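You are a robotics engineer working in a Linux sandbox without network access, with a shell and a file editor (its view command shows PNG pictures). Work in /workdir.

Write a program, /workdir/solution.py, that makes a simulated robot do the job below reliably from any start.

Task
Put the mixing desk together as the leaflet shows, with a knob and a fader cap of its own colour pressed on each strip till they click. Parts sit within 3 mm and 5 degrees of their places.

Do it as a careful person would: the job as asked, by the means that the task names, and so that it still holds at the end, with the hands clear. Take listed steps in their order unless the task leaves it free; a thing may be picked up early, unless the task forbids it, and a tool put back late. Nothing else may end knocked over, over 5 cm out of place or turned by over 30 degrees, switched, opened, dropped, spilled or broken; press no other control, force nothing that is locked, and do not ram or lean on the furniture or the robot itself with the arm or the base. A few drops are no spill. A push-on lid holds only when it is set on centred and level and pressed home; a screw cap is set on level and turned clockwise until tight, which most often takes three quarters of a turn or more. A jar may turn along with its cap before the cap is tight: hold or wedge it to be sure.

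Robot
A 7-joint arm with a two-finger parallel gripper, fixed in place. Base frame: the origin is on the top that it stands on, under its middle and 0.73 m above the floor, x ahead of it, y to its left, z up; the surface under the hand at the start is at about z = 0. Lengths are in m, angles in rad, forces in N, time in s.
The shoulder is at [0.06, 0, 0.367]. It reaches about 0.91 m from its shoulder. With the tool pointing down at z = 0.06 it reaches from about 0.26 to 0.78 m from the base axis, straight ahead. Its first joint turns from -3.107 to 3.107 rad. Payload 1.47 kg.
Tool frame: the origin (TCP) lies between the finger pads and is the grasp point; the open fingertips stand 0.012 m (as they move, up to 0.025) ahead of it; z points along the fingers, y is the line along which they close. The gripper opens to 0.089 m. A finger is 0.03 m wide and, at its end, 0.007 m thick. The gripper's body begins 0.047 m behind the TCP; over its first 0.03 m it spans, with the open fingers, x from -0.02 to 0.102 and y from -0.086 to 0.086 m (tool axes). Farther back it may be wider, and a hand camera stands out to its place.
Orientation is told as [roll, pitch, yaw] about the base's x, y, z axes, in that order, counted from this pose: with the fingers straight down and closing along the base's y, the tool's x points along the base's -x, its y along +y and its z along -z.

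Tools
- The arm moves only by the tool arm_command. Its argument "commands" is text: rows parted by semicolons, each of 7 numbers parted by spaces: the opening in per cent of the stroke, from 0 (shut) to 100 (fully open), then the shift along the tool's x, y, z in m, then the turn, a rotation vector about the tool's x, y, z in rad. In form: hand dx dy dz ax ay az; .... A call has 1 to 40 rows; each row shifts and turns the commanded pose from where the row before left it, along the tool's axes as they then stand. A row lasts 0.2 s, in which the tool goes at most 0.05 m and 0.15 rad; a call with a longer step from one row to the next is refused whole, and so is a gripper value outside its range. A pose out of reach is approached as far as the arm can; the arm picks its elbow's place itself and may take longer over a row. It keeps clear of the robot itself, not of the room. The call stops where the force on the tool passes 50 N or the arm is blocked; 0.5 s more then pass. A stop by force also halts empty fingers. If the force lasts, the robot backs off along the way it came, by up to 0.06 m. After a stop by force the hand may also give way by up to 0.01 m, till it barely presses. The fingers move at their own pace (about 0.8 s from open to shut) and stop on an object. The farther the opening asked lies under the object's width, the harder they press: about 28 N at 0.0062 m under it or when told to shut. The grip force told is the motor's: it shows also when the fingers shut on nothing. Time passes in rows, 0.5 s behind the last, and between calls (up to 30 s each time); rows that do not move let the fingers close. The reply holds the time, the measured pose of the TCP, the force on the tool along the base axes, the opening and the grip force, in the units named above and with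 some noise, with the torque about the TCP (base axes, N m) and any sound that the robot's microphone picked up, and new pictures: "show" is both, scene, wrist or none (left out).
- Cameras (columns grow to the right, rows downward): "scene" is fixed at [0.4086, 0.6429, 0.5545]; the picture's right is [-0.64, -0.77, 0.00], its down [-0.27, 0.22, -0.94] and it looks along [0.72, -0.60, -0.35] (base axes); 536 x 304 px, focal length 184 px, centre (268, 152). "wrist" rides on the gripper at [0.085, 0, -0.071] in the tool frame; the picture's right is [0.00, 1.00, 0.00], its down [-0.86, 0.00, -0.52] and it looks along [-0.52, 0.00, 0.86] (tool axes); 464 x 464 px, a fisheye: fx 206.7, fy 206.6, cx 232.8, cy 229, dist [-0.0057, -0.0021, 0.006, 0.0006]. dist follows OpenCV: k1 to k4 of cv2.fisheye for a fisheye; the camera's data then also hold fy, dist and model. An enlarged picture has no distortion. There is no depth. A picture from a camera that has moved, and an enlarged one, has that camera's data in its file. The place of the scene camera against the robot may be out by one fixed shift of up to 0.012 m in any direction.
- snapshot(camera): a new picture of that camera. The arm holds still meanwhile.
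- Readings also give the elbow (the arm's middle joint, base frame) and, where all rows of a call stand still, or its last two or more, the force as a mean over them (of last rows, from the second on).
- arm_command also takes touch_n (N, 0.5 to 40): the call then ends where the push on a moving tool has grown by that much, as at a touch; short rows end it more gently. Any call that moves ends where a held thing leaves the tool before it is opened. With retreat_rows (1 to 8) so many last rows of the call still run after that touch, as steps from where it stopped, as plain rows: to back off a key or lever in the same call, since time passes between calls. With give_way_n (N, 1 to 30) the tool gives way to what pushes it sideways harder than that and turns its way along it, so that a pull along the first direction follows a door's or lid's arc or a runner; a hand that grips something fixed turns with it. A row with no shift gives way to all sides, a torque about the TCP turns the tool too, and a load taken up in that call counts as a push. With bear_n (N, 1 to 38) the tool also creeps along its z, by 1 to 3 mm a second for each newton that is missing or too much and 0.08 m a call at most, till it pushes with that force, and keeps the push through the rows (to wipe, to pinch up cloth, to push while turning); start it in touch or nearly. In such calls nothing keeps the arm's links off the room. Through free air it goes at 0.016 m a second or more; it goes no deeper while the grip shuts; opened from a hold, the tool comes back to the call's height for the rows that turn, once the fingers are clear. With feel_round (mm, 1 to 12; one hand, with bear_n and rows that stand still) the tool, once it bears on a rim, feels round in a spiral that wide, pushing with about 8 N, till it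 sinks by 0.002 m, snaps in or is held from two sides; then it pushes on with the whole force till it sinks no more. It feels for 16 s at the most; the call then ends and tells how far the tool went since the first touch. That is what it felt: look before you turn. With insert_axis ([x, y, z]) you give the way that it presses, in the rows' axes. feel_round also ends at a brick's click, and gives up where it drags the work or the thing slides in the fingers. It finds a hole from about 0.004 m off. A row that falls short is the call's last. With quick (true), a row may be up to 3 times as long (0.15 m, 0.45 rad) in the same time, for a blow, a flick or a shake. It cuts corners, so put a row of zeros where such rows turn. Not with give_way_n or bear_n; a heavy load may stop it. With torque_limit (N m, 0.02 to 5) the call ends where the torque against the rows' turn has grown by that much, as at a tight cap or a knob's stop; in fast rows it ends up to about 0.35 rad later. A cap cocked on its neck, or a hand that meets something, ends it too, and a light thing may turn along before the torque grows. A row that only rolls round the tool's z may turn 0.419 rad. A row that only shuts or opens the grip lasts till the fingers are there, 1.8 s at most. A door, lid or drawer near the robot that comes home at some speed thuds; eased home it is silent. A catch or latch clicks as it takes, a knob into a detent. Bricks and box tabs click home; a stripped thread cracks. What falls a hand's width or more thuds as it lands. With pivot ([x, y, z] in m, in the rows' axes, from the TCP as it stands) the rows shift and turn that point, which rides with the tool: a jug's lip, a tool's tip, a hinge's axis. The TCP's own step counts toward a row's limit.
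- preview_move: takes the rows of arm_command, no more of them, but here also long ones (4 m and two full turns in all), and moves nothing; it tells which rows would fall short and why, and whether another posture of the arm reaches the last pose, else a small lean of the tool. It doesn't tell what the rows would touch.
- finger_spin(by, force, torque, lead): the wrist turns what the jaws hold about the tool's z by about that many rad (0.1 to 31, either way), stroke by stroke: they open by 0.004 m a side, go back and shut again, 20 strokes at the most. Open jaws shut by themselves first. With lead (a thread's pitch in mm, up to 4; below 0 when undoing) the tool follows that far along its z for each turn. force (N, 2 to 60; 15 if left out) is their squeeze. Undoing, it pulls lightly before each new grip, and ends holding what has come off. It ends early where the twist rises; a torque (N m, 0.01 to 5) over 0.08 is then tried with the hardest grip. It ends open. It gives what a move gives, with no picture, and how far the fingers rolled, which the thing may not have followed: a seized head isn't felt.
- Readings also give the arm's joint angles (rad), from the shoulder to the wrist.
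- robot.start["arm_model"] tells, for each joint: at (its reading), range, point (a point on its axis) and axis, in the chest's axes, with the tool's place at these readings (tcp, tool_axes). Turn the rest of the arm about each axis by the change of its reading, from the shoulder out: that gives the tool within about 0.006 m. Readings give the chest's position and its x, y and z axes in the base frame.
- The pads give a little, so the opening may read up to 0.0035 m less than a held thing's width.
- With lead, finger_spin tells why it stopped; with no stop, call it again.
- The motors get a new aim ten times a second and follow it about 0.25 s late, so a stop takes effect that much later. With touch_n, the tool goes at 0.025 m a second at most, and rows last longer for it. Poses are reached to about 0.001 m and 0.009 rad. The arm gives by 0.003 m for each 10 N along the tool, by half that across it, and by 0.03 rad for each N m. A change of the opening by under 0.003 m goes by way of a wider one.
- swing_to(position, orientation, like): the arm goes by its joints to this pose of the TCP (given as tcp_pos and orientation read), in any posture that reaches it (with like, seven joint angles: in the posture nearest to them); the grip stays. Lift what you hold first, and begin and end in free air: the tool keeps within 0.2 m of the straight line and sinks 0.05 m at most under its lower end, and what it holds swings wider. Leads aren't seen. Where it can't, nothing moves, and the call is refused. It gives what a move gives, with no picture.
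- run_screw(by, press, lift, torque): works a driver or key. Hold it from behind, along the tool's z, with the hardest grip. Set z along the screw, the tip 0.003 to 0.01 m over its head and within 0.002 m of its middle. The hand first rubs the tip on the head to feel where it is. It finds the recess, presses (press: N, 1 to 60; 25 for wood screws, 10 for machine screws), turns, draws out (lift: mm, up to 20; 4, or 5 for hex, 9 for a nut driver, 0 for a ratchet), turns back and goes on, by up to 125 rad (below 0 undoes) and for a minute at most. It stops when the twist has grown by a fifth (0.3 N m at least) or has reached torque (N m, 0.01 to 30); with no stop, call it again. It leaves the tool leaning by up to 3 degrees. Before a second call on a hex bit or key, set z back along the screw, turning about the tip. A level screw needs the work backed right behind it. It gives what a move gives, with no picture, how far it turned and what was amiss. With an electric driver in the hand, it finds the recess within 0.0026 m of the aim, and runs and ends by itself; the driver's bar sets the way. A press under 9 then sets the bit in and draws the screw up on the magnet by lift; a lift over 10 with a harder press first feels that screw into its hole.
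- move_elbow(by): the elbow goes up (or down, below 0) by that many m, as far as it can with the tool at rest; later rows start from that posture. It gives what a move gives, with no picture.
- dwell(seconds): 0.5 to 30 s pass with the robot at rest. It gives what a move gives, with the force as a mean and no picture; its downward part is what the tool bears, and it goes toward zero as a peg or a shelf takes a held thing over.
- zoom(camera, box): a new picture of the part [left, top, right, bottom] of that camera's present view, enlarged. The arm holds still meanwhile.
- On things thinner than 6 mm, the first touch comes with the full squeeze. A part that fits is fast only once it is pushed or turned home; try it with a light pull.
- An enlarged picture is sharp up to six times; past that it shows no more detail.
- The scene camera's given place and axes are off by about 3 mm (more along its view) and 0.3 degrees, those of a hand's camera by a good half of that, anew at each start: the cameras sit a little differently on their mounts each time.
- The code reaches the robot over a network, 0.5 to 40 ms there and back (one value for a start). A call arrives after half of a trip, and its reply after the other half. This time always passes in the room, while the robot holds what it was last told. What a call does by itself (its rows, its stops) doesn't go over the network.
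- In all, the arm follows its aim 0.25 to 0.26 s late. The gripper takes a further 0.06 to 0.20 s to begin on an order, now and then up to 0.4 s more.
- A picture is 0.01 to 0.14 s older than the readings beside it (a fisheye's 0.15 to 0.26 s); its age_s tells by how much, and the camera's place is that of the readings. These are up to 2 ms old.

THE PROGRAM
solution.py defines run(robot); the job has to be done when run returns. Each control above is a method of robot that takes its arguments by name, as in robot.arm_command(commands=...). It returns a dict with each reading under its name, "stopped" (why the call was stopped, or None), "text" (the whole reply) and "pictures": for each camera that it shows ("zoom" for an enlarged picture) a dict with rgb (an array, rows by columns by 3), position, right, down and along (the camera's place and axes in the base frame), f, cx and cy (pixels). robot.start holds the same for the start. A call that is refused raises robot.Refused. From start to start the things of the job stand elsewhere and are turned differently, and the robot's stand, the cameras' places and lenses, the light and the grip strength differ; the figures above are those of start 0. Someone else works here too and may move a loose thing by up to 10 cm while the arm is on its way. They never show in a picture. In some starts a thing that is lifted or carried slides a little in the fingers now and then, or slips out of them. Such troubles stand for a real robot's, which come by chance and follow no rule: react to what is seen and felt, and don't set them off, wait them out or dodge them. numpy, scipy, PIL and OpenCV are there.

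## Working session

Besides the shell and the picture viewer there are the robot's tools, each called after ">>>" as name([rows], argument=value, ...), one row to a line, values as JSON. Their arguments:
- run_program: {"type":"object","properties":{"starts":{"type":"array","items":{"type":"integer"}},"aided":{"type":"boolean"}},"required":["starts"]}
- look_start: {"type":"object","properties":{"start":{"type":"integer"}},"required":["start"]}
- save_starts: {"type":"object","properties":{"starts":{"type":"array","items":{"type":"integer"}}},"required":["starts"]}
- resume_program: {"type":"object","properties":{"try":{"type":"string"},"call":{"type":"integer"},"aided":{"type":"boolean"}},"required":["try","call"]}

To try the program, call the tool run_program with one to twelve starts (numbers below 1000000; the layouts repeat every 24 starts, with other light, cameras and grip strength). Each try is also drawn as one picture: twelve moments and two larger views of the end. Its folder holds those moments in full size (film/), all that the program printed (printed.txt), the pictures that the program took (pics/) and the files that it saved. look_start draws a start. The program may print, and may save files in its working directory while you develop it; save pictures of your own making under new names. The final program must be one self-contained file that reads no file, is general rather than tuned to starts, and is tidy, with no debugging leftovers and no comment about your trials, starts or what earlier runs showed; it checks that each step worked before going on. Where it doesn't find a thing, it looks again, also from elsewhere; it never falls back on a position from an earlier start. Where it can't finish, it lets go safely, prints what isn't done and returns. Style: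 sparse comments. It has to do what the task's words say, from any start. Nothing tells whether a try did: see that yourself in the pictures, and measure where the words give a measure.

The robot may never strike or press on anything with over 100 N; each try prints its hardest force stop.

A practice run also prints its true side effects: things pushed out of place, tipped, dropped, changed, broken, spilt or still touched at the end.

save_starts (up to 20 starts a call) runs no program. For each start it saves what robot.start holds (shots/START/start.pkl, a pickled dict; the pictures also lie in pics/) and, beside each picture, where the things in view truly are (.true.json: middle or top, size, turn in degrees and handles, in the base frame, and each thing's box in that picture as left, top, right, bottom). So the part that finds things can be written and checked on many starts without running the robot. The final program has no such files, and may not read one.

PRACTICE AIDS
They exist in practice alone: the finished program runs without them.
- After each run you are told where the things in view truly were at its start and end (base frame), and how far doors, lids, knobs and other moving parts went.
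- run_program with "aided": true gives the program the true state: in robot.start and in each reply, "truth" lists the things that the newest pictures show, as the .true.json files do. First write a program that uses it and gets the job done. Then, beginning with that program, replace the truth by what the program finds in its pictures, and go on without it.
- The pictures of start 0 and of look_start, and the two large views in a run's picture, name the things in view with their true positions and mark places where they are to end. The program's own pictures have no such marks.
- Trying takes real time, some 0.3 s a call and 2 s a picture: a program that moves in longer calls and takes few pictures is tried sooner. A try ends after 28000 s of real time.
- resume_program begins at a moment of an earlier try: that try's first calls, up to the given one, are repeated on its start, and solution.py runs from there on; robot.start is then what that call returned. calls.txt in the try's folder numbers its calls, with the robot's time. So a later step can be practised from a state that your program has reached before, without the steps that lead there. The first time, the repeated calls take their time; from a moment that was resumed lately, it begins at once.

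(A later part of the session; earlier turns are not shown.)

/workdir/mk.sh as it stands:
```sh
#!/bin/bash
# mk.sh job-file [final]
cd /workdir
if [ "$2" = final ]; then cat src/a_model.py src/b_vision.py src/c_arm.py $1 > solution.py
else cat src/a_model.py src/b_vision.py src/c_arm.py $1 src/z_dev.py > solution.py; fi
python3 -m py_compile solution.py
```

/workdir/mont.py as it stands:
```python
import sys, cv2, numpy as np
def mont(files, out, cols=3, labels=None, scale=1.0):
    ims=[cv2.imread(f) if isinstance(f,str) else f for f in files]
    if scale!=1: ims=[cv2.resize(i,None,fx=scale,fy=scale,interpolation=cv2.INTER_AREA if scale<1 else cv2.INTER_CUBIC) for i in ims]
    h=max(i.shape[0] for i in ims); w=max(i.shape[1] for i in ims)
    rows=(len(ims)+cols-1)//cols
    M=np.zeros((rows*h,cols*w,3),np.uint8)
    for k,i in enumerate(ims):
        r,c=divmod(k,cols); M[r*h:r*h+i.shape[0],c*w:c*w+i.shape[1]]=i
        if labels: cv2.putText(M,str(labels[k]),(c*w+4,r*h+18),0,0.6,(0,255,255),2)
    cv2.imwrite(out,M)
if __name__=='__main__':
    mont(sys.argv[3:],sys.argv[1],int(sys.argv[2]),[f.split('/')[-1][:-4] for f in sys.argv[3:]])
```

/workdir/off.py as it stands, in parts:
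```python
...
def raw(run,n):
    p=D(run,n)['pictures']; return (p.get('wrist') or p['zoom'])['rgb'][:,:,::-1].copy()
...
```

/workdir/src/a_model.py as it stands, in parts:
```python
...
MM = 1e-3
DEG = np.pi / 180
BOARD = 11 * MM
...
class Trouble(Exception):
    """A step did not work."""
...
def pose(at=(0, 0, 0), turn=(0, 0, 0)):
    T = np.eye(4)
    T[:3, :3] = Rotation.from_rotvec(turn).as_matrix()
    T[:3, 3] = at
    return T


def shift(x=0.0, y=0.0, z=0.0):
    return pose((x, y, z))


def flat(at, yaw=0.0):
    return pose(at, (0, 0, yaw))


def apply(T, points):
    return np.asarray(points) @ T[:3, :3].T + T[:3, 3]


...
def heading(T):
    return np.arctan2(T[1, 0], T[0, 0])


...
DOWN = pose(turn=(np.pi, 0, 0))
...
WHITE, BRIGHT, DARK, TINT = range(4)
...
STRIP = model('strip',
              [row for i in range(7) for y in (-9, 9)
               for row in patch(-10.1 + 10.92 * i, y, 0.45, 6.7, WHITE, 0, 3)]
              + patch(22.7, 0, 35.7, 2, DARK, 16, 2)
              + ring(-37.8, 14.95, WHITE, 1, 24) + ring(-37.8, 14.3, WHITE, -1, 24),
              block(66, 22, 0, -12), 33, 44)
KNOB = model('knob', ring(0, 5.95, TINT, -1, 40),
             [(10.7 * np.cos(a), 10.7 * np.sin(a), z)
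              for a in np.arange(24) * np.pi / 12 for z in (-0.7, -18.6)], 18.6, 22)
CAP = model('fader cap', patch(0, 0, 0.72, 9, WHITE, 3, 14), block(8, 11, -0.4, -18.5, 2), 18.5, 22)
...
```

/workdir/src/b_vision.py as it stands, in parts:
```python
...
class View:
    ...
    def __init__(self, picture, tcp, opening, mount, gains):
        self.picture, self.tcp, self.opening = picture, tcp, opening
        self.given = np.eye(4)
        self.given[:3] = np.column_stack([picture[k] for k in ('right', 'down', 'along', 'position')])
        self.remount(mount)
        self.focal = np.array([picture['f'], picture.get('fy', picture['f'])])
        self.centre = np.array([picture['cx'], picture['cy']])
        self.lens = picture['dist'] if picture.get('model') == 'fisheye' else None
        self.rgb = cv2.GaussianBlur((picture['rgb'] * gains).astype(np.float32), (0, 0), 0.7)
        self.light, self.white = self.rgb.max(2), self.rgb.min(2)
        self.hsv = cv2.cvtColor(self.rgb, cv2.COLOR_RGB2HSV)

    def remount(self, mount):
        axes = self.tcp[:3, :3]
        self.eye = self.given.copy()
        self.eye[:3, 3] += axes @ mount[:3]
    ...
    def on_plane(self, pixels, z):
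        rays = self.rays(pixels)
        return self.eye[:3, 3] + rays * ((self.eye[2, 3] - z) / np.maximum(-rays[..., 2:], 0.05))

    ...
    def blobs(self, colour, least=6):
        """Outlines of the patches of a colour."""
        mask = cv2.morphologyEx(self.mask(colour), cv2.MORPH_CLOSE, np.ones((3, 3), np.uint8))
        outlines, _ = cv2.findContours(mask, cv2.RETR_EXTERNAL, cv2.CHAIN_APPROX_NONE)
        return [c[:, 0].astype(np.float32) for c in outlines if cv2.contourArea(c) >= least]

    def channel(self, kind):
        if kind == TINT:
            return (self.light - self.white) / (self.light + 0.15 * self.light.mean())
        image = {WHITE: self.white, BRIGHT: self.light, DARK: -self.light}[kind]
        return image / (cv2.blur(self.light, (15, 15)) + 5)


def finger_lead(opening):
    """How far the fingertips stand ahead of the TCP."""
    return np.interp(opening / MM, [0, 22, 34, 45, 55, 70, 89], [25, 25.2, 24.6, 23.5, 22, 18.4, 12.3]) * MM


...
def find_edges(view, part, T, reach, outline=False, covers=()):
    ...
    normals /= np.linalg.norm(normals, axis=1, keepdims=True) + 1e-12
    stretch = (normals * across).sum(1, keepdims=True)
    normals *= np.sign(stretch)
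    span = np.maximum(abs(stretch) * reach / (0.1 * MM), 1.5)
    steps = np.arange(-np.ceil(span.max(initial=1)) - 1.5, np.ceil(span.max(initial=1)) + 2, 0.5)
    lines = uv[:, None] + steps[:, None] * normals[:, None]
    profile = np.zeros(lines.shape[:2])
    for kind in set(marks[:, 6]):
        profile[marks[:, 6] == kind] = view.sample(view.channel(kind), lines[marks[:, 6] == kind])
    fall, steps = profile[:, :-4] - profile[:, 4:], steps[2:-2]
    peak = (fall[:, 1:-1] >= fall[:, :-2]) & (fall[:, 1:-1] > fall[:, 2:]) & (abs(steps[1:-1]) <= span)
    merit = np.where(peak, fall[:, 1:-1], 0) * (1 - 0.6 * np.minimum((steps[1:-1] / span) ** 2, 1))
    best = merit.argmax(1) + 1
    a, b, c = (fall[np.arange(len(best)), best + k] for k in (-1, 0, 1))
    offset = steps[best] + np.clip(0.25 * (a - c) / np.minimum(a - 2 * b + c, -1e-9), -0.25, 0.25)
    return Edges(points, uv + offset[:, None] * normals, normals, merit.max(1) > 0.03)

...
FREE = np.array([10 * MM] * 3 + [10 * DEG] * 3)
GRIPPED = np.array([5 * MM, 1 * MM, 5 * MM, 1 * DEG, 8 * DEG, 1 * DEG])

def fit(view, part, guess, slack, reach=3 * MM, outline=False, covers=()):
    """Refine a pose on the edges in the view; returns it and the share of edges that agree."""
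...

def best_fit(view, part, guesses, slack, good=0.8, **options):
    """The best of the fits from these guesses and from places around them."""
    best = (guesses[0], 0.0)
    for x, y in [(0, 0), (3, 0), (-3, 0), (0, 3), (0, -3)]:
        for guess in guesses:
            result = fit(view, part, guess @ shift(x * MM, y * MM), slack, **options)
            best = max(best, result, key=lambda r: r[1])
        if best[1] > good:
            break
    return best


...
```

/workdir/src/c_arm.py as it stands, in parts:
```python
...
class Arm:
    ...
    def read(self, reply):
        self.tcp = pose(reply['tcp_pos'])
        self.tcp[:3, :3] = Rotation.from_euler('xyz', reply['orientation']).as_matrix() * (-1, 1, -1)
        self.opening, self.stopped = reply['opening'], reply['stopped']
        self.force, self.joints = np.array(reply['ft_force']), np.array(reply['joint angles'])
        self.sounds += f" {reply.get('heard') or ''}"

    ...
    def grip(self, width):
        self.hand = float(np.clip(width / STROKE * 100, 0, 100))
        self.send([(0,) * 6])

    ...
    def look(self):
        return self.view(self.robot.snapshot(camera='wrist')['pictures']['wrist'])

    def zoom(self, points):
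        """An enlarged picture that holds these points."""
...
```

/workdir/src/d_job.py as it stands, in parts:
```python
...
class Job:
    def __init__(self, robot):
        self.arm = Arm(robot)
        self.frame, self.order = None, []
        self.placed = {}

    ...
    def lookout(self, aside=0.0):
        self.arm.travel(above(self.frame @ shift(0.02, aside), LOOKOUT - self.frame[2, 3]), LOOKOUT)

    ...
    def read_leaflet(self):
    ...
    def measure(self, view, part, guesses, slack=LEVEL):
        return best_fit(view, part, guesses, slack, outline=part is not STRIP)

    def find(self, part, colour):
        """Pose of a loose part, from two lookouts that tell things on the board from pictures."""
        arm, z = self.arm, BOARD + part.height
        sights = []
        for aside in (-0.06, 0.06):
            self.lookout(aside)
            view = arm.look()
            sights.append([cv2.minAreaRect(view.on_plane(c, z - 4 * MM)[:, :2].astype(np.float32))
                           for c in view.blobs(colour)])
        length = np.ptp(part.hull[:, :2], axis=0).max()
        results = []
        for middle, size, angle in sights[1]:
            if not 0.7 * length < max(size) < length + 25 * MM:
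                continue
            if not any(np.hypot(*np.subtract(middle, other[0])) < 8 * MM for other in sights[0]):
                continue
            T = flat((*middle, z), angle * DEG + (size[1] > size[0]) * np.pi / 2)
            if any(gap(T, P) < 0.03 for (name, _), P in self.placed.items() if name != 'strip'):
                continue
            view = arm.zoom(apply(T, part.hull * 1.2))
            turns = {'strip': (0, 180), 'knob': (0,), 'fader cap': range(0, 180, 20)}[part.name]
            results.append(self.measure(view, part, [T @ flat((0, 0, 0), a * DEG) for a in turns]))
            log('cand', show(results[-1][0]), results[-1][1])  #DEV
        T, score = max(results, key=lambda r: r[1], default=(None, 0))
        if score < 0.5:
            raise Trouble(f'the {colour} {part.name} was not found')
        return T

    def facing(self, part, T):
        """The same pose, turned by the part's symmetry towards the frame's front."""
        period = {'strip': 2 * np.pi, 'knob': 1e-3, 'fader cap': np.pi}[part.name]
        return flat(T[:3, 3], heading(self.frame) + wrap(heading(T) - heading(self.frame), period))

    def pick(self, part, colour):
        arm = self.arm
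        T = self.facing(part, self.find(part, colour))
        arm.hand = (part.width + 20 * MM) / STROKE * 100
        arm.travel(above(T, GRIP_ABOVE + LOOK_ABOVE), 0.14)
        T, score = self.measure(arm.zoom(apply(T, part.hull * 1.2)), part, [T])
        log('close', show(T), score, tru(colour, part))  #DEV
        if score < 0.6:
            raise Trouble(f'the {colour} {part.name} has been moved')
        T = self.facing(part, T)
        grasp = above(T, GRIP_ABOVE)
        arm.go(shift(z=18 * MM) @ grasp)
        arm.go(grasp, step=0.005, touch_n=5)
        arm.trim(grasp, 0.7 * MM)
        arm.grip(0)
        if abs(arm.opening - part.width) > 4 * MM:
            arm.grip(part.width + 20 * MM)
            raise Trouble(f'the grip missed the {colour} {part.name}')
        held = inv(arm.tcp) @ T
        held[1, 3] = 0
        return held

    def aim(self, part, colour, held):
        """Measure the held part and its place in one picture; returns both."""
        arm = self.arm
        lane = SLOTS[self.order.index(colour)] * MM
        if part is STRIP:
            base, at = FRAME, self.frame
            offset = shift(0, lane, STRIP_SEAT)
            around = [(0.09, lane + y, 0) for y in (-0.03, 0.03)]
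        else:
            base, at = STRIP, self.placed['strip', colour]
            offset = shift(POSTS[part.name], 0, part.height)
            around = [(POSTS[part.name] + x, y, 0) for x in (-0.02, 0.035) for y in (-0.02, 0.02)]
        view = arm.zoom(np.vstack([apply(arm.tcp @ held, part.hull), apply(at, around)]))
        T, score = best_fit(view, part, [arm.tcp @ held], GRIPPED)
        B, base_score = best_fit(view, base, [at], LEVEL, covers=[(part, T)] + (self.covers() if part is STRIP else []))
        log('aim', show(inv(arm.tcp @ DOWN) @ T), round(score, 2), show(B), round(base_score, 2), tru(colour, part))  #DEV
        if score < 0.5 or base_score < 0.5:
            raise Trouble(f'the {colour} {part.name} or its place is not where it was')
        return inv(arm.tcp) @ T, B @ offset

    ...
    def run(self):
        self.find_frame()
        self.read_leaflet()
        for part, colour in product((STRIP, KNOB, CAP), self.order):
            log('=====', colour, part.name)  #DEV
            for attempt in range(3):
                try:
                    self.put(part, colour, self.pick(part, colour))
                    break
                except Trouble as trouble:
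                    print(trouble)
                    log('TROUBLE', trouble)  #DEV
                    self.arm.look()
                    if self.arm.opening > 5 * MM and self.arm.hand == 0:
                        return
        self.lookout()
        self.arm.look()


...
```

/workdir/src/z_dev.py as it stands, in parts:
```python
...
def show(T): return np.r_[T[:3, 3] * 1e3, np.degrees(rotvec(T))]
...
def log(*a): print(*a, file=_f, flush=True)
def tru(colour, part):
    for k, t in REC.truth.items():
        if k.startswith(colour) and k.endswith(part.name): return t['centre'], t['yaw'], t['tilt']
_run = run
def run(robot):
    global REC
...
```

```bash
cd /workdir; grep -v '^   #' runs/012_start1/log.txt | cut -c1-190
```

```text
frame [ 530.48 -163.02   42.12    0.01    0.03    0.1 ] 1.0
leaflet [['yellow', 'red', 'blue', 'green'], ['yellow', 'red', 'blue', 'green'], ['yellow', 'red', 'blue', 'green'], ['yellow', 'red', 'blue', 'green'], ['yellow', 'red', 'blue', 'green'], [
===== yellow strip
cand [505.22  46.73  44.02  -0.     0.01   0.13] 0.8154761904761905
close [505.43  46.25  44.16   0.     0.03   0.1 ] 0.9047619047619048 ([0.505, 0.045, 0.032], 90.0, 0)
aim [  0.16   1.09 -12.25  -0.09   0.3    0.1 ] 0.88 [ 530.42 -163.77   42.34    0.01    0.05    0.05] 0.95 ([0.53, -0.263, 0.074], 90.0, 0)
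aim [ -0.22   1.42 -11.99  -0.01   0.2    0.05] 0.9 [ 530.03 -163.71   42.33    0.      0.05    0.14] 0.9 ([0.53, -0.264, 0.066], 90.0, 0)
pressed [ 0.32  0.27 -0.48]   
placed [ 530.98 -262.88   56.39    0.      0.06    0.24] 0.9285714285714286 [ 0.69 -0.17  0.06  0.    0.01  0.1 ]      ([0.53, -0.264, 0.044], 90.0, 0)
===== red strip
cand [505.19 132.64  44.01  -0.     0.     0.05] 0.8035714285714286
close [505.5  131.27  44.19   0.     0.03   0.06] 0.9464285714285714 ([0.505, 0.13, 0.032], 90.0, 0)
aim [ -0.34   1.23 -12.09   0.32   0.05   0.16] 0.94 [ 530.48 -163.62   42.34    0.07    0.05    0.09] 0.96 ([0.529, -0.196, 0.073], 90.0, 0)
aim [ -0.34   1.3  -12.34   0.35  -0.14   0.11] 0.95 [ 530.39 -163.53   42.39    0.05    0.05    0.11] 0.94 ([0.53, -0.198, 0.065], 90.0, 0)
pressed [ 0.24 -0.28 -0.2 ]   
placed [ 530.75 -196.31   56.45    0.06    0.06    0.38] 0.9583333333333334 [0.28 0.24 0.09 0.   0.02 0.27]      ([0.53, -0.198, 0.044], 90.0, 0)
===== blue strip
cand [ 505.84 -458.12   44.      0.      0.     -0.06] 0.7440476190476191
close [ 505.41 -458.7    44.28    0.      0.06    0.08] 0.9226190476190477 ([0.505, -0.46, 0.032], 90.0, 0)
aim [ -0.15   0.9  -11.97   0.24  -0.05   0.07] 0.96 [ 530.46 -164.02   42.27    0.07    0.01    0.04] 0.95 ([0.531, -0.131, 0.072], 90.0, 0)
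aim [ -0.22   1.19 -12.27   0.36  -0.04   0.11] 0.92 [ 530.43 -163.92   42.27    0.04    0.02    0.07] 0.93 ([0.53, -0.132, 0.066], 90.0, 0)
pressed [ 0.87  0.34 -0.43]   
placed [ 531.04 -131.28   56.4     0.04    0.05    0.07] 0.9464285714285714 [ 0.64 -0.35  0.11  0.    0.02  0.01]      ([0.531, -0.133, 0.044], 90.0, 0)
===== green strip
cand [ 505.52 -374.03   44.      0.     -0.      0.03] 0.8928571428571429
close [ 505.86 -373.41   44.22    0.      0.04    0.06] 0.9285714285714286 ([0.505, -0.375, 0.032], 90.0, 0)
aim [ -0.97   1.28 -12.43   0.19   0.46   0.12] 0.93 [ 530.5  -163.6    42.21    0.03    0.01    0.07] 0.93 ([0.53, -0.063, 0.073], 90.0, 0)
aim [ -0.91   1.16 -12.66   0.26   0.32   0.07] 0.94 [ 530.64 -163.63   42.18    0.03    0.01    0.06] 0.91 ([0.53, -0.066, 0.066], 90.0, 0)
pressed [-0.37 -0.24 -0.5 ]   
placed [530.12 -64.3   56.38   0.04   0.04   0.22] 0.9345238095238095 [-0.41  0.34  0.14  0.    0.03  0.15]      ([0.53, -0.066, 0.044], 90.0, 0)
===== yellow knob
cand [ 662.33 -367.98   29.6    -0.      0.     -1.73] 0.27358490566037735
cand [662.84 107.43  29.6   -0.     0.    82.16] 0.20754716981132076
TROUBLE the yellow knob was not found
cand [ 661.91 -367.72   29.6    -0.     -0.     93.97] 0.27358490566037735
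cand [662.59 107.74  29.6   -0.     0.    77.79] 0.22641509433962265
TROUBLE the yellow knob was not found
cand [ 661.95 -368.     29.6    -0.     -0.     96.53] 0.25471698113207547
cand [662.77 107.47  29.6   -0.     0.    76.53] 0.2169811320754717
TROUBLE the yellow knob was not found
===== red knob
cand [ 662.34 -428.01   29.6    -0.     -0.     96.43] 0.330188679245283
cand [664.42  46.95  29.6   -0.    -0.01  93.72] 0.2358490566037736
TROUBLE the red knob was not found
cand [ 662.48 -428.05   29.6    -0.      0.    101.24] 0.330188679245283
cand [661.02  46.94  29.6   -0.    -0.    91.6 ] 0.2358490566037736
TROUBLE the red knob was not found
cand [ 662.13 -426.78   29.6     0.      0.    100.31] 0.32075471698113206
cand [664.39  47.48  29.6   -0.    -0.01  89.62] 0.24528301886792453
TROUBLE the red knob was not found
===== blue knob
cand [ 662.49 -253.52   29.61   -0.02    0.01   99.5 ] 0.8962264150943396
cand [660.61 -13.21  29.6   -0.     0.    73.3 ] 0.19811320754716982
close [ 662.31 -253.6    29.75    0.      0.11   -6.42] 0.8867924528301887 ([0.662, -0.255, 0.02], 90.0, 0)
aim [ -0.13   0.88 -11.57   0.24   1.02   0.02] 1.0 [ 531.04 -131.42   56.42    0.04    0.05    0.14] 1.0 ([0.492, -0.131, 0.085], 90.0, 0)
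aim [ -0.45   0.8  -11.87   0.38   0.97   0.02] 1.0 [ 531.03 -131.51   56.4     0.03    0.04    0.2 ] 1.0 ([0.493, -0.133, 0.077], 90.0, 1)
pressed [-0.72  0.02  0.2 ]   snap
placed [ 493.   -131.63   75.02    0.04    0.05    1.51] 1.0 [-0.25  0.02 -0.01  0.    0.01  1.31]   snap   ([0.493, -0.133, 0.065], 90.0, 0)
===== green knob
cand [ 662.72 -312.98   29.59   -0.02    0.01  102.39] 0.8584905660377359
cand [664.38 -73.6   29.6   -0.    -0.    87.97] 0.18867924528301888
close [ 662.3  -313.76   29.74    0.01    0.11   -4.79] 0.8867924528301887 ([0.662, -0.315, 0.02], 90.0, 0)
aim [ -0.31   1.17 -12.12   0.76   0.97   0.27] 1.0 [529.9  -64.24  56.41   0.03   0.04   0.28] 1.0 ([0.493, -0.065, 0.085], 91.0, 1)
aim [ -0.55   0.9  -12.44   1.01   1.13   0.27] 1.0 [530.07 -64.39  56.39   0.03   0.04   0.27] 1.0 ([0.493, -0.065, 0.078], 90.0, 1)
pressed [-0.41 -0.09  0.57]   snap
placed [492.95 -64.27  75.03   0.03   0.04   0.55] 1.0 [0.67 0.32 0.02 0.   0.   0.28]   snap   ([0.492, -0.066, 0.065], 90.0, 0)
===== yellow fader cap
cand [ 661.96 -368.52   29.5    -0.      0.     98.96] 0.26136363636363635
cand [ 662.08  107.63   29.52   -0.02    0.   -179.09] 0.7840909090909091
close [662.18 106.35  29.87  -0.01   0.1    0.26] 1.0 ([0.662, 0.105, 0.02], 90.0, 0)
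aim [ -0.3    0.86 -10.18   1.    -2.78   0.5 ] 1.0 [ 530.7  -263.18   56.46    0.      0.07    0.29] 0.96 ([0.566, -0.262, 0.085], 91.0, 1)
aim [ -0.22   0.78 -10.29   1.09  -3.     0.57] 1.0 [ 530.75 -263.29   56.46    0.01    0.07    0.29] 1.0 ([0.564, -0.264, 0.076], 91.0, 3)
pressed [-0.06  0.61 -0.49]   snap
placed [ 563.94 -263.59   74.96    0.01    0.06    0.23] 1.0 [-1.13 -0.46  0.04 -0.   -0.   -0.05]   snap   ([0.564, -0.264, 0.065], 90.0, 0)
===== red fader cap
cand [ 663.1  -428.91   29.5    -0.      0.   -155.53] 0.33695652173913043
cand [ 662.15   47.13   29.5    -0.      0.01 -179.86] 1.0
close [662.47  46.16  29.23   0.     0.13   0.09] 0.9886363636363636 ([0.662, 0.045, 0.02], 90.0, 0)
aim [ -0.45   0.95 -10.05   0.24  -1.74   0.17] 1.0 [ 530.81 -196.65   56.56    0.06    0.08    0.39] 0.92 ([0.564, -0.197, 0.086], 91.0, 1)
aim [ -0.2    1.41 -10.12   0.35  -1.54   0.25] 1.0 [ 530.88 -196.13   56.47    0.06    0.06    0.34] 1.0 ([0.564, -0.197, 0.076], 90.0, 2)
pressed [ 0.49  0.3  -0.76]   snap
placed [ 564.79 -196.86   74.95    0.05    0.07   -0.16] 1.0 [-0.42 -0.91  0.02 -0.    0.   -0.5 ]   snap   ([0.564, -0.198, 0.065], 90.0, 0)
===== blue fader cap
cand [ 662.57  -12.98   29.51   -0.01    0.   -179.94] 1.0
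close [662.12 -13.71  29.71   0.     0.12   0.03] 1.0 ([0.662, -0.015, 0.02], 90.0, 0)
aim [  1.07   0.77 -10.13   0.77  -2.1    0.6 ] 1.0 [ 530.99 -131.28   56.46    0.04    0.05    0.07] 0.96 ([0.565, -0.131, 0.084], 90.0, 2)
aim [ 0.91  0.7  -9.8   0.87 -2.01  0.7 ] 1.0 [ 530.91 -131.41   56.5     0.04    0.06    0.07] 1.0 ([0.564, -0.132, 0.077], 89.0, 2)
pressed [ 0.5  -0.03 -0.92]   snap
placed [ 564.57 -130.77   75.      0.04    0.06   -0.43] 1.0 [-0.66  0.61  0.04 -0.    0.   -0.5 ]   snap   ([0.564, -0.132, 0.065], 89.0, 0)
===== green fader cap
cand [662.67 -73.23  29.48  -0.02  -0.01 179.69] 0.7954545454545454
close [662.3  -73.72  29.65   0.01   0.04   0.07] 1.0 ([0.662, -0.075, 0.02], 90.0, 0)
aim [  0.08   1.   -10.27   0.21  -1.94   0.39] 1.0 [530.47 -64.52  56.5    0.04   0.05   0.26] 0.96 ([0.566, -0.064, 0.085], 90.0, 1)
aim [  0.79   1.05 -10.45   0.31  -2.22   0.44] 1.0 [530.85 -64.14  56.43   0.04   0.04   0.2 ] 1.0 ([0.564, -0.066, 0.076], 90.0, 2)
pressed [-0.01  0.28 -0.81]   snap
placed [563.81 -64.29  74.96   0.04   0.04  -0.28] 1.0 [-1.36 -0.25  0.05 -0.    0.   -0.48]   snap   ([0.563, -0.065, 0.065], 90.0, 0)
```

```bash
cd /workdir && awk '/===== yellow fader/,/===== red fader/' runs/012_start1/log.txt | cut -c1-200 | tail -32; grep -c zoom runs/012_start1/log.txt; grep -c snapshot runs/012_start1/log.txt
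```

```text
   #242 arm_command [662.9 107.9  86.8] [  -0.29    0.11 -178.59] F [0.1, -0.8, -0.4] T [0.01, 0.0, 0.03] op 0.0418   
   #243 zoom {'camera': 'wrist', 'box': [194, 191, 271, 268]}
close [662.18 106.35  29.87  -0.01   0.1    0.26] 1.0 ([0.662, 0.105, 0.02], 90.0, 0)
   #244 arm_command [662.1 107.2  60.3] [   0.29    0.   -179.62] F [0.0, -0.8, 0.2] T [0.01, -0.01, -0.01] op 0.0418   
   #245 arm_command [661.7 105.9  42.1] [ -0.17   0.11 179.91] F [-0.1, -0.1, -0.4] T [-0.01, -0.05, 0.03] op 0.0418 {'touch_n': 5}  
   #246 arm_command [663.5 106.9  42.5] [  -0.29   -0.4  -179.62] F [0.2, 0.5, 0.6] T [0.03, 0.0, 0.02] op 0.0418   
   #247 arm_command [662.3 106.1  41.3] [   0.29    0.06 -179.62] F [-0.4, -0.1, -0.1] T [0.0, -0.02, -0.01] op 0.0418   
   #248 arm_command [662.3 106.2  41.2] [   0.29    0.06 -179.62] F [-0.3, -0.9, -0.3] T [-0.01, -0.02, 0.03] op 0.0226   
   #249 arm_command [662.1 106.7 117.4] [   0.23    0.   -179.62] F [0.4, 0.0, 0.3] T [-0.01, 0.01, 0.01] op 0.0226   
   #250 arm_command [ 563.1 -264.9  113.3] [   0.23    0.06 -179.62] F [0.1, 0.4, 0.1] T [0.02, 0.01, -0.02] op 0.022   
   #251 arm_command [ 566.4 -261.7  105.8] [   0.29    0.06 -179.62] F [0.3, 0.0, -0.5] T [0.0, 0.02, -0.02] op 0.022   
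   #252 zoom {'camera': 'wrist', 'box': [184, 195, 281, 292]}
aim [ -0.3    0.86 -10.18   1.    -2.78   0.5 ] 1.0 [ 530.7  -263.18   56.46    0.      0.07    0.29] 0.96 ([0.566, -0.262, 0.085], 91.0, 1)
   #253 arm_command [ 565.3 -263.9   97.6] [  1.09  -2.81 179.62] F [-0.6, -0.1, 0.9] T [-0.02, 0.03, 0.02] op 0.022   
   #254 arm_command [ 566.6 -264.3   96.3] [  1.09  -2.81 179.51] F [-0.4, 0.6, -0.7] T [0.0, -0.03, 0.02] op 0.022   
   #255 arm_command [ 565.9 -262.8   97. ] [   1.09   -2.81 -180.02] F [-0.5, -0.7, -1.6] T [-0.01, -0.06, -0.02] op 0.022   
   #256 arm_command [ 565.6 -264.    97.1] [   1.09   -2.81 -180.02] F [0.1, -0.1, -0.9] T [0.02, 0.02, 0.04] op 0.022   
   #257 zoom {'camera': 'wrist', 'box': [179, 197, 276, 293]}
aim [ -0.22   0.78 -10.29   1.09  -3.     0.57] 1.0 [ 530.75 -263.29   56.46    0.01    0.07    0.29] 1.0 ([0.564, -0.264, 0.076], 91.0, 3)
   #258 arm_command [ 565.5 -263.    97.5] [  0.8   -3.09 179.51] F [0.0, 0.6, -0.4] T [-0.01, 0.0, 0.01] op 0.022   
   #259 arm_command [ 566.5 -264.2   97.6] [  0.8   -3.09 179.51] F [-0.1, -0.1, -0.3] T [-0.04, 0.0, -0.01] op 0.022   
   #260 arm_command [ 565.5 -263.9   97.8] [  1.32  -3.21 180.02] F [-0.6, -0.6, 0.1] T [-0.01, -0.01, -0.05] op 0.022   
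   #261 arm_command [ 565.7 -262.9   96.6] [  1.43  -2.69 179.51] F [0.0, -0.1, 0.0] T [0.03, -0.04, 0.01] op 0.022   
   #262 arm_command [ 566.3 -264.    97.3] [  0.8   -3.09 179.51] F [-0.1, 0.0, -0.1] T [0.02, -0.02, 0.03] op 0.022   
   #263 arm_command [ 565.7 -263.8   89.9] [   1.32   -3.09 -180.02] F [-0.5, 0.1, 0.0] T [-0.01, -0.04, -0.03] op 0.022 {'touch_n': 4}  
   #264 arm_command [ 565.8 -264.3   85.7] [  0.8   -2.92 179.39] F [0.0, 1.1, 1.5] T [0.01, -0.1, -0.01] op 0.022 {'touch_n': 10} stopped in row 5: the force on the tool changed by as much as was ask
pressed [-0.06  0.61 -0.49]   snap
   #265 arm_command [ 565.8 -264.3   85.6] [  0.8   -2.92 179.39] F [-0.6, 0.6, 0.4] T [0.0, -0.02, 0.0] op 0.0403   
   #266 arm_command [ 565.7 -263.3  131.1] [  1.2   -3.5  179.91] F [-0.1, 0.1, -0.6] T [0.03, -0.01, 0.03] op 0.0403   
   #267 zoom {'camera': 'wrist', 'box': [191, 187, 268, 264]}
placed [ 563.94 -263.59   74.96    0.01    0.06    0.23] 1.0 [-1.13 -0.46  0.04 -0.   -0.   -0.05]   snap   ([0.564, -0.264, 0.065], 90.0, 0)
===== red fader cap
68
42
```

```bash
cd /workdir && grep -B1 '^aim' runs/012_start1/log.txt | grep zoom | awk '{print $1}' | tr '\n' ' '; python3 - <<'EOF'
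import sys,re; sys.path.insert(0,'/workdir')
from off import *
L=open('/workdir/runs/012_start1/log.txt').read().split('\n')
n=[int(re.search(r'#(\d+)',L[i-1]).group(1)) for i,l in enumerate(L) if l.startswith('aim')]
mont([raw('012_start1',n[k]) for k in (1,7,8,12,15,17)],'/workdir/v/a.png',3,scale=0.8)
EOF
```

```text
#26 #28 #58 #64 #87 #89 #114 #117 #186 #191 #217 #223 #252 #257 #284 #287 #313 #317 #346 #352 
```

View /workdir/v/a.png

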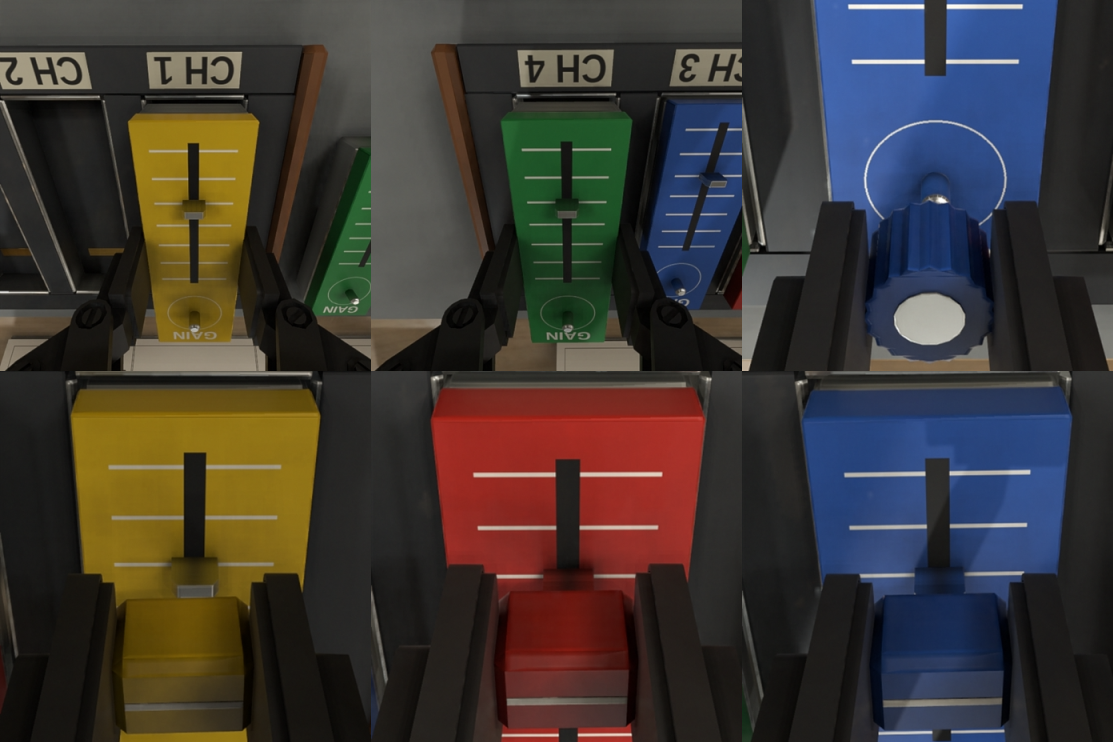

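```bash
cd /workdir && python3 - <<'EOF'
s=open('src/b_vision.py').read()
s=s.replace('''            best = max(best, result, key=lambda r: r[1])
        if best[1] > good:
            break
    return best''','''            best = max(best, result, key=lambda r: r[1])
            if best[1] > good:
                return best
    return best''').replace('''    for x, y in [(0, 0), (3, 0), (-3, 0), (0, 3), (0, -3)]:
        for guess in guesses:
            result = fit(view, part, guess @ shift(x * MM, y * MM), slack, **options)
            best = max(best, result, key=lambda r: r[1])
            if best[1] > good:
                return best
''','''    for (x, y), guess in product([(0, 0), (3, 0), (-3, 0), (0, 3), (0, -3)], guesses):
        result = fit(view, part, guess @ shift(x * MM, y * MM), slack, **options)
        best = max(best, result, key=lambda r: r[1])
        if best[1] > good:
            break
''').replace('good=0.8','good=0.7')
s=s.replace('''        self.hsv = cv2.cvtColor(self.rgb, cv2.COLOR_RGB2HSV)
''','''        self.hsv = cv2.cvtColor(self.rgb, cv2.COLOR_RGB2HSV)
        around = cv2.blur(self.light, (15, 15)) + 5
        self.channels = {WHITE: self.white / around, BRIGHT: self.light / around, DARK: -self.light / around,
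                         TINT: (self.light - self.white) / (self.light + 0.15 * self.light.mean())}
''')
i=s.index('    def channel('); j=s.index('def finger_lead')
s=s[:i].rstrip()+'\n\n\n'+s[j:]
s=s.replace('view.channel(kind)','view.channels[kind]')
s=s.replace("GRIPPED = np.array","STEADY = np.array([5 * MM, 2 * MM, 0.02 * MM, 0.02 * DEG, 0.02 * DEG, 0.02 * DEG])\nGRIPPED = np.array")
open('src/b_vision.py','w').write(s)

s=open('src/d_job.py').read()
i=s.index('    def find(self'); j=s.index('    def facing')
s=s[:i]+'''    def identify(self, middle, size, angle):
        """Which part lies in this patch of colour, and its pose."""
        kinds = (STRIP,) if max(size) > 70 * MM else (KNOB, CAP)
        T = flat((*middle, BOARD + kinds[0].height), angle * DEG + (size[1] > size[0]) * np.pi / 2)
        view = self.arm.zoom(apply(T, kinds[0].hull * 1.2))
        best = (None, T, 0.5)
        for part in kinds:
            turns = {'strip': (0, 180), 'knob': (0,), 'fader cap': (0, 25, -25, 50, -50, 75, -75)}[part.name]
            start = T if part is STRIP else flat(T[:3, 3], heading(self.frame))
            found = self.measure(view, part, [start @ flat((0, 0, 0), a * DEG) for a in turns])
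            log('cand', part.name, show(T)[:2], show(found[0]), round(found[1], 2))  #DEV
            best = max(best, (part, *found), key=lambda r: r[2])
            if best[2] > 0.7:
                break
        return best[:2]

    def survey(self, colours):
        """Find the loose parts; a second lookout tells things on the board from pictures of them."""
        views = []
        for aside in (-0.06, 0.06):
            self.lookout(aside)
            views.append(self.arm.look())
        for colour in colours:
            first, second = (view.patches(colour) for view in views)
            for middle, size, angle in second:
                steady = any(np.hypot(*np.subtract(middle, other[0])) < 8 * MM for other in first)
                if not steady or not 15 * MM < max(size) < 170 * MM:
                    continue
                if any(np.hypot(*(T[:2, 3] - middle)) < 0.03 for T in self.placed.values()):
                    continue
                part, T = self.identify(middle, size, angle)
                if part:
                    self.loose[part.name, colour] = T

    def find(self, part, colour):
        if (part.name, colour) not in self.loose:
            self.survey([colour])
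        if (part.name, colour) not in self.loose:
            raise Trouble(f'the {colour} {part.name} was not found')
        return self.loose.pop((part.name, colour))

'''+s[j:]
s=s.replace("self.placed = {}","self.loose, self.placed = {}, {}")
s=s.replace("        self.read_leaflet()\n","        self.read_leaflet()\n        self.survey(self.order)\n")
s=s.replace("T, score = best_fit(view, part, [arm.tcp @ held], GRIPPED)","T, score = best_fit(view, part, [arm.tcp @ held], GRIPPED if part is STRIP else STEADY)")
s=s.replace('''        held[1, 3] = 0
''','''        log('held', show(DOWN @ held))  #DEV
''')
s=s.replace("round(base_score, 2), tru(colour, part))","round(base_score, 2), tru(colour, part), 'inhand', np.array(tru(colour, part)[0]) * 1e3 - arm.tcp[:3, 3] * 1e3)")
s=s.replace('''                    if self.arm.opening > 5 * MM and self.arm.hand == 0:
                        return
''','''                    if self.arm.opening > 5 * MM and self.arm.hand == 0:
                        return
                    self.arm.grip(part.width + 20 * MM)
                    self.arm.look()
''')
open('src/d_job.py','w').write(s)
s=open('src/b_vision.py').read()
s=s.replace('''>= least]

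''','''>= least]

    def patches(self, colour):
        """Rectangles on the board (middle, size, angle) that hold the patches of a colour."""
        found = []
        for outline in self.blobs(colour):
            box = cv2.minAreaRect(self.on_plane(outline, BOARD + 9 * MM)[:, :2].astype(np.float32))
            if max(box[1]) > 70 * MM:
                box = cv2.minAreaRect(self.on_plane(outline, BOARD + 27 * MM)[:, :2].astype(np.float32))
            found.append(box)
        return found

''',1)
open('src/b_vision.py','w').write(s)
s=open('src/z_dev.py').read()
s=s.replace("t['yaw'], t['tilt']\n","t['yaw'], t['tilt']\n    return (0, 0, 0), 0, 0\n")
open('src/z_dev.py','w').write(s)
EOF
./mk.sh src/d_job.py
```

```text
(no output)
```

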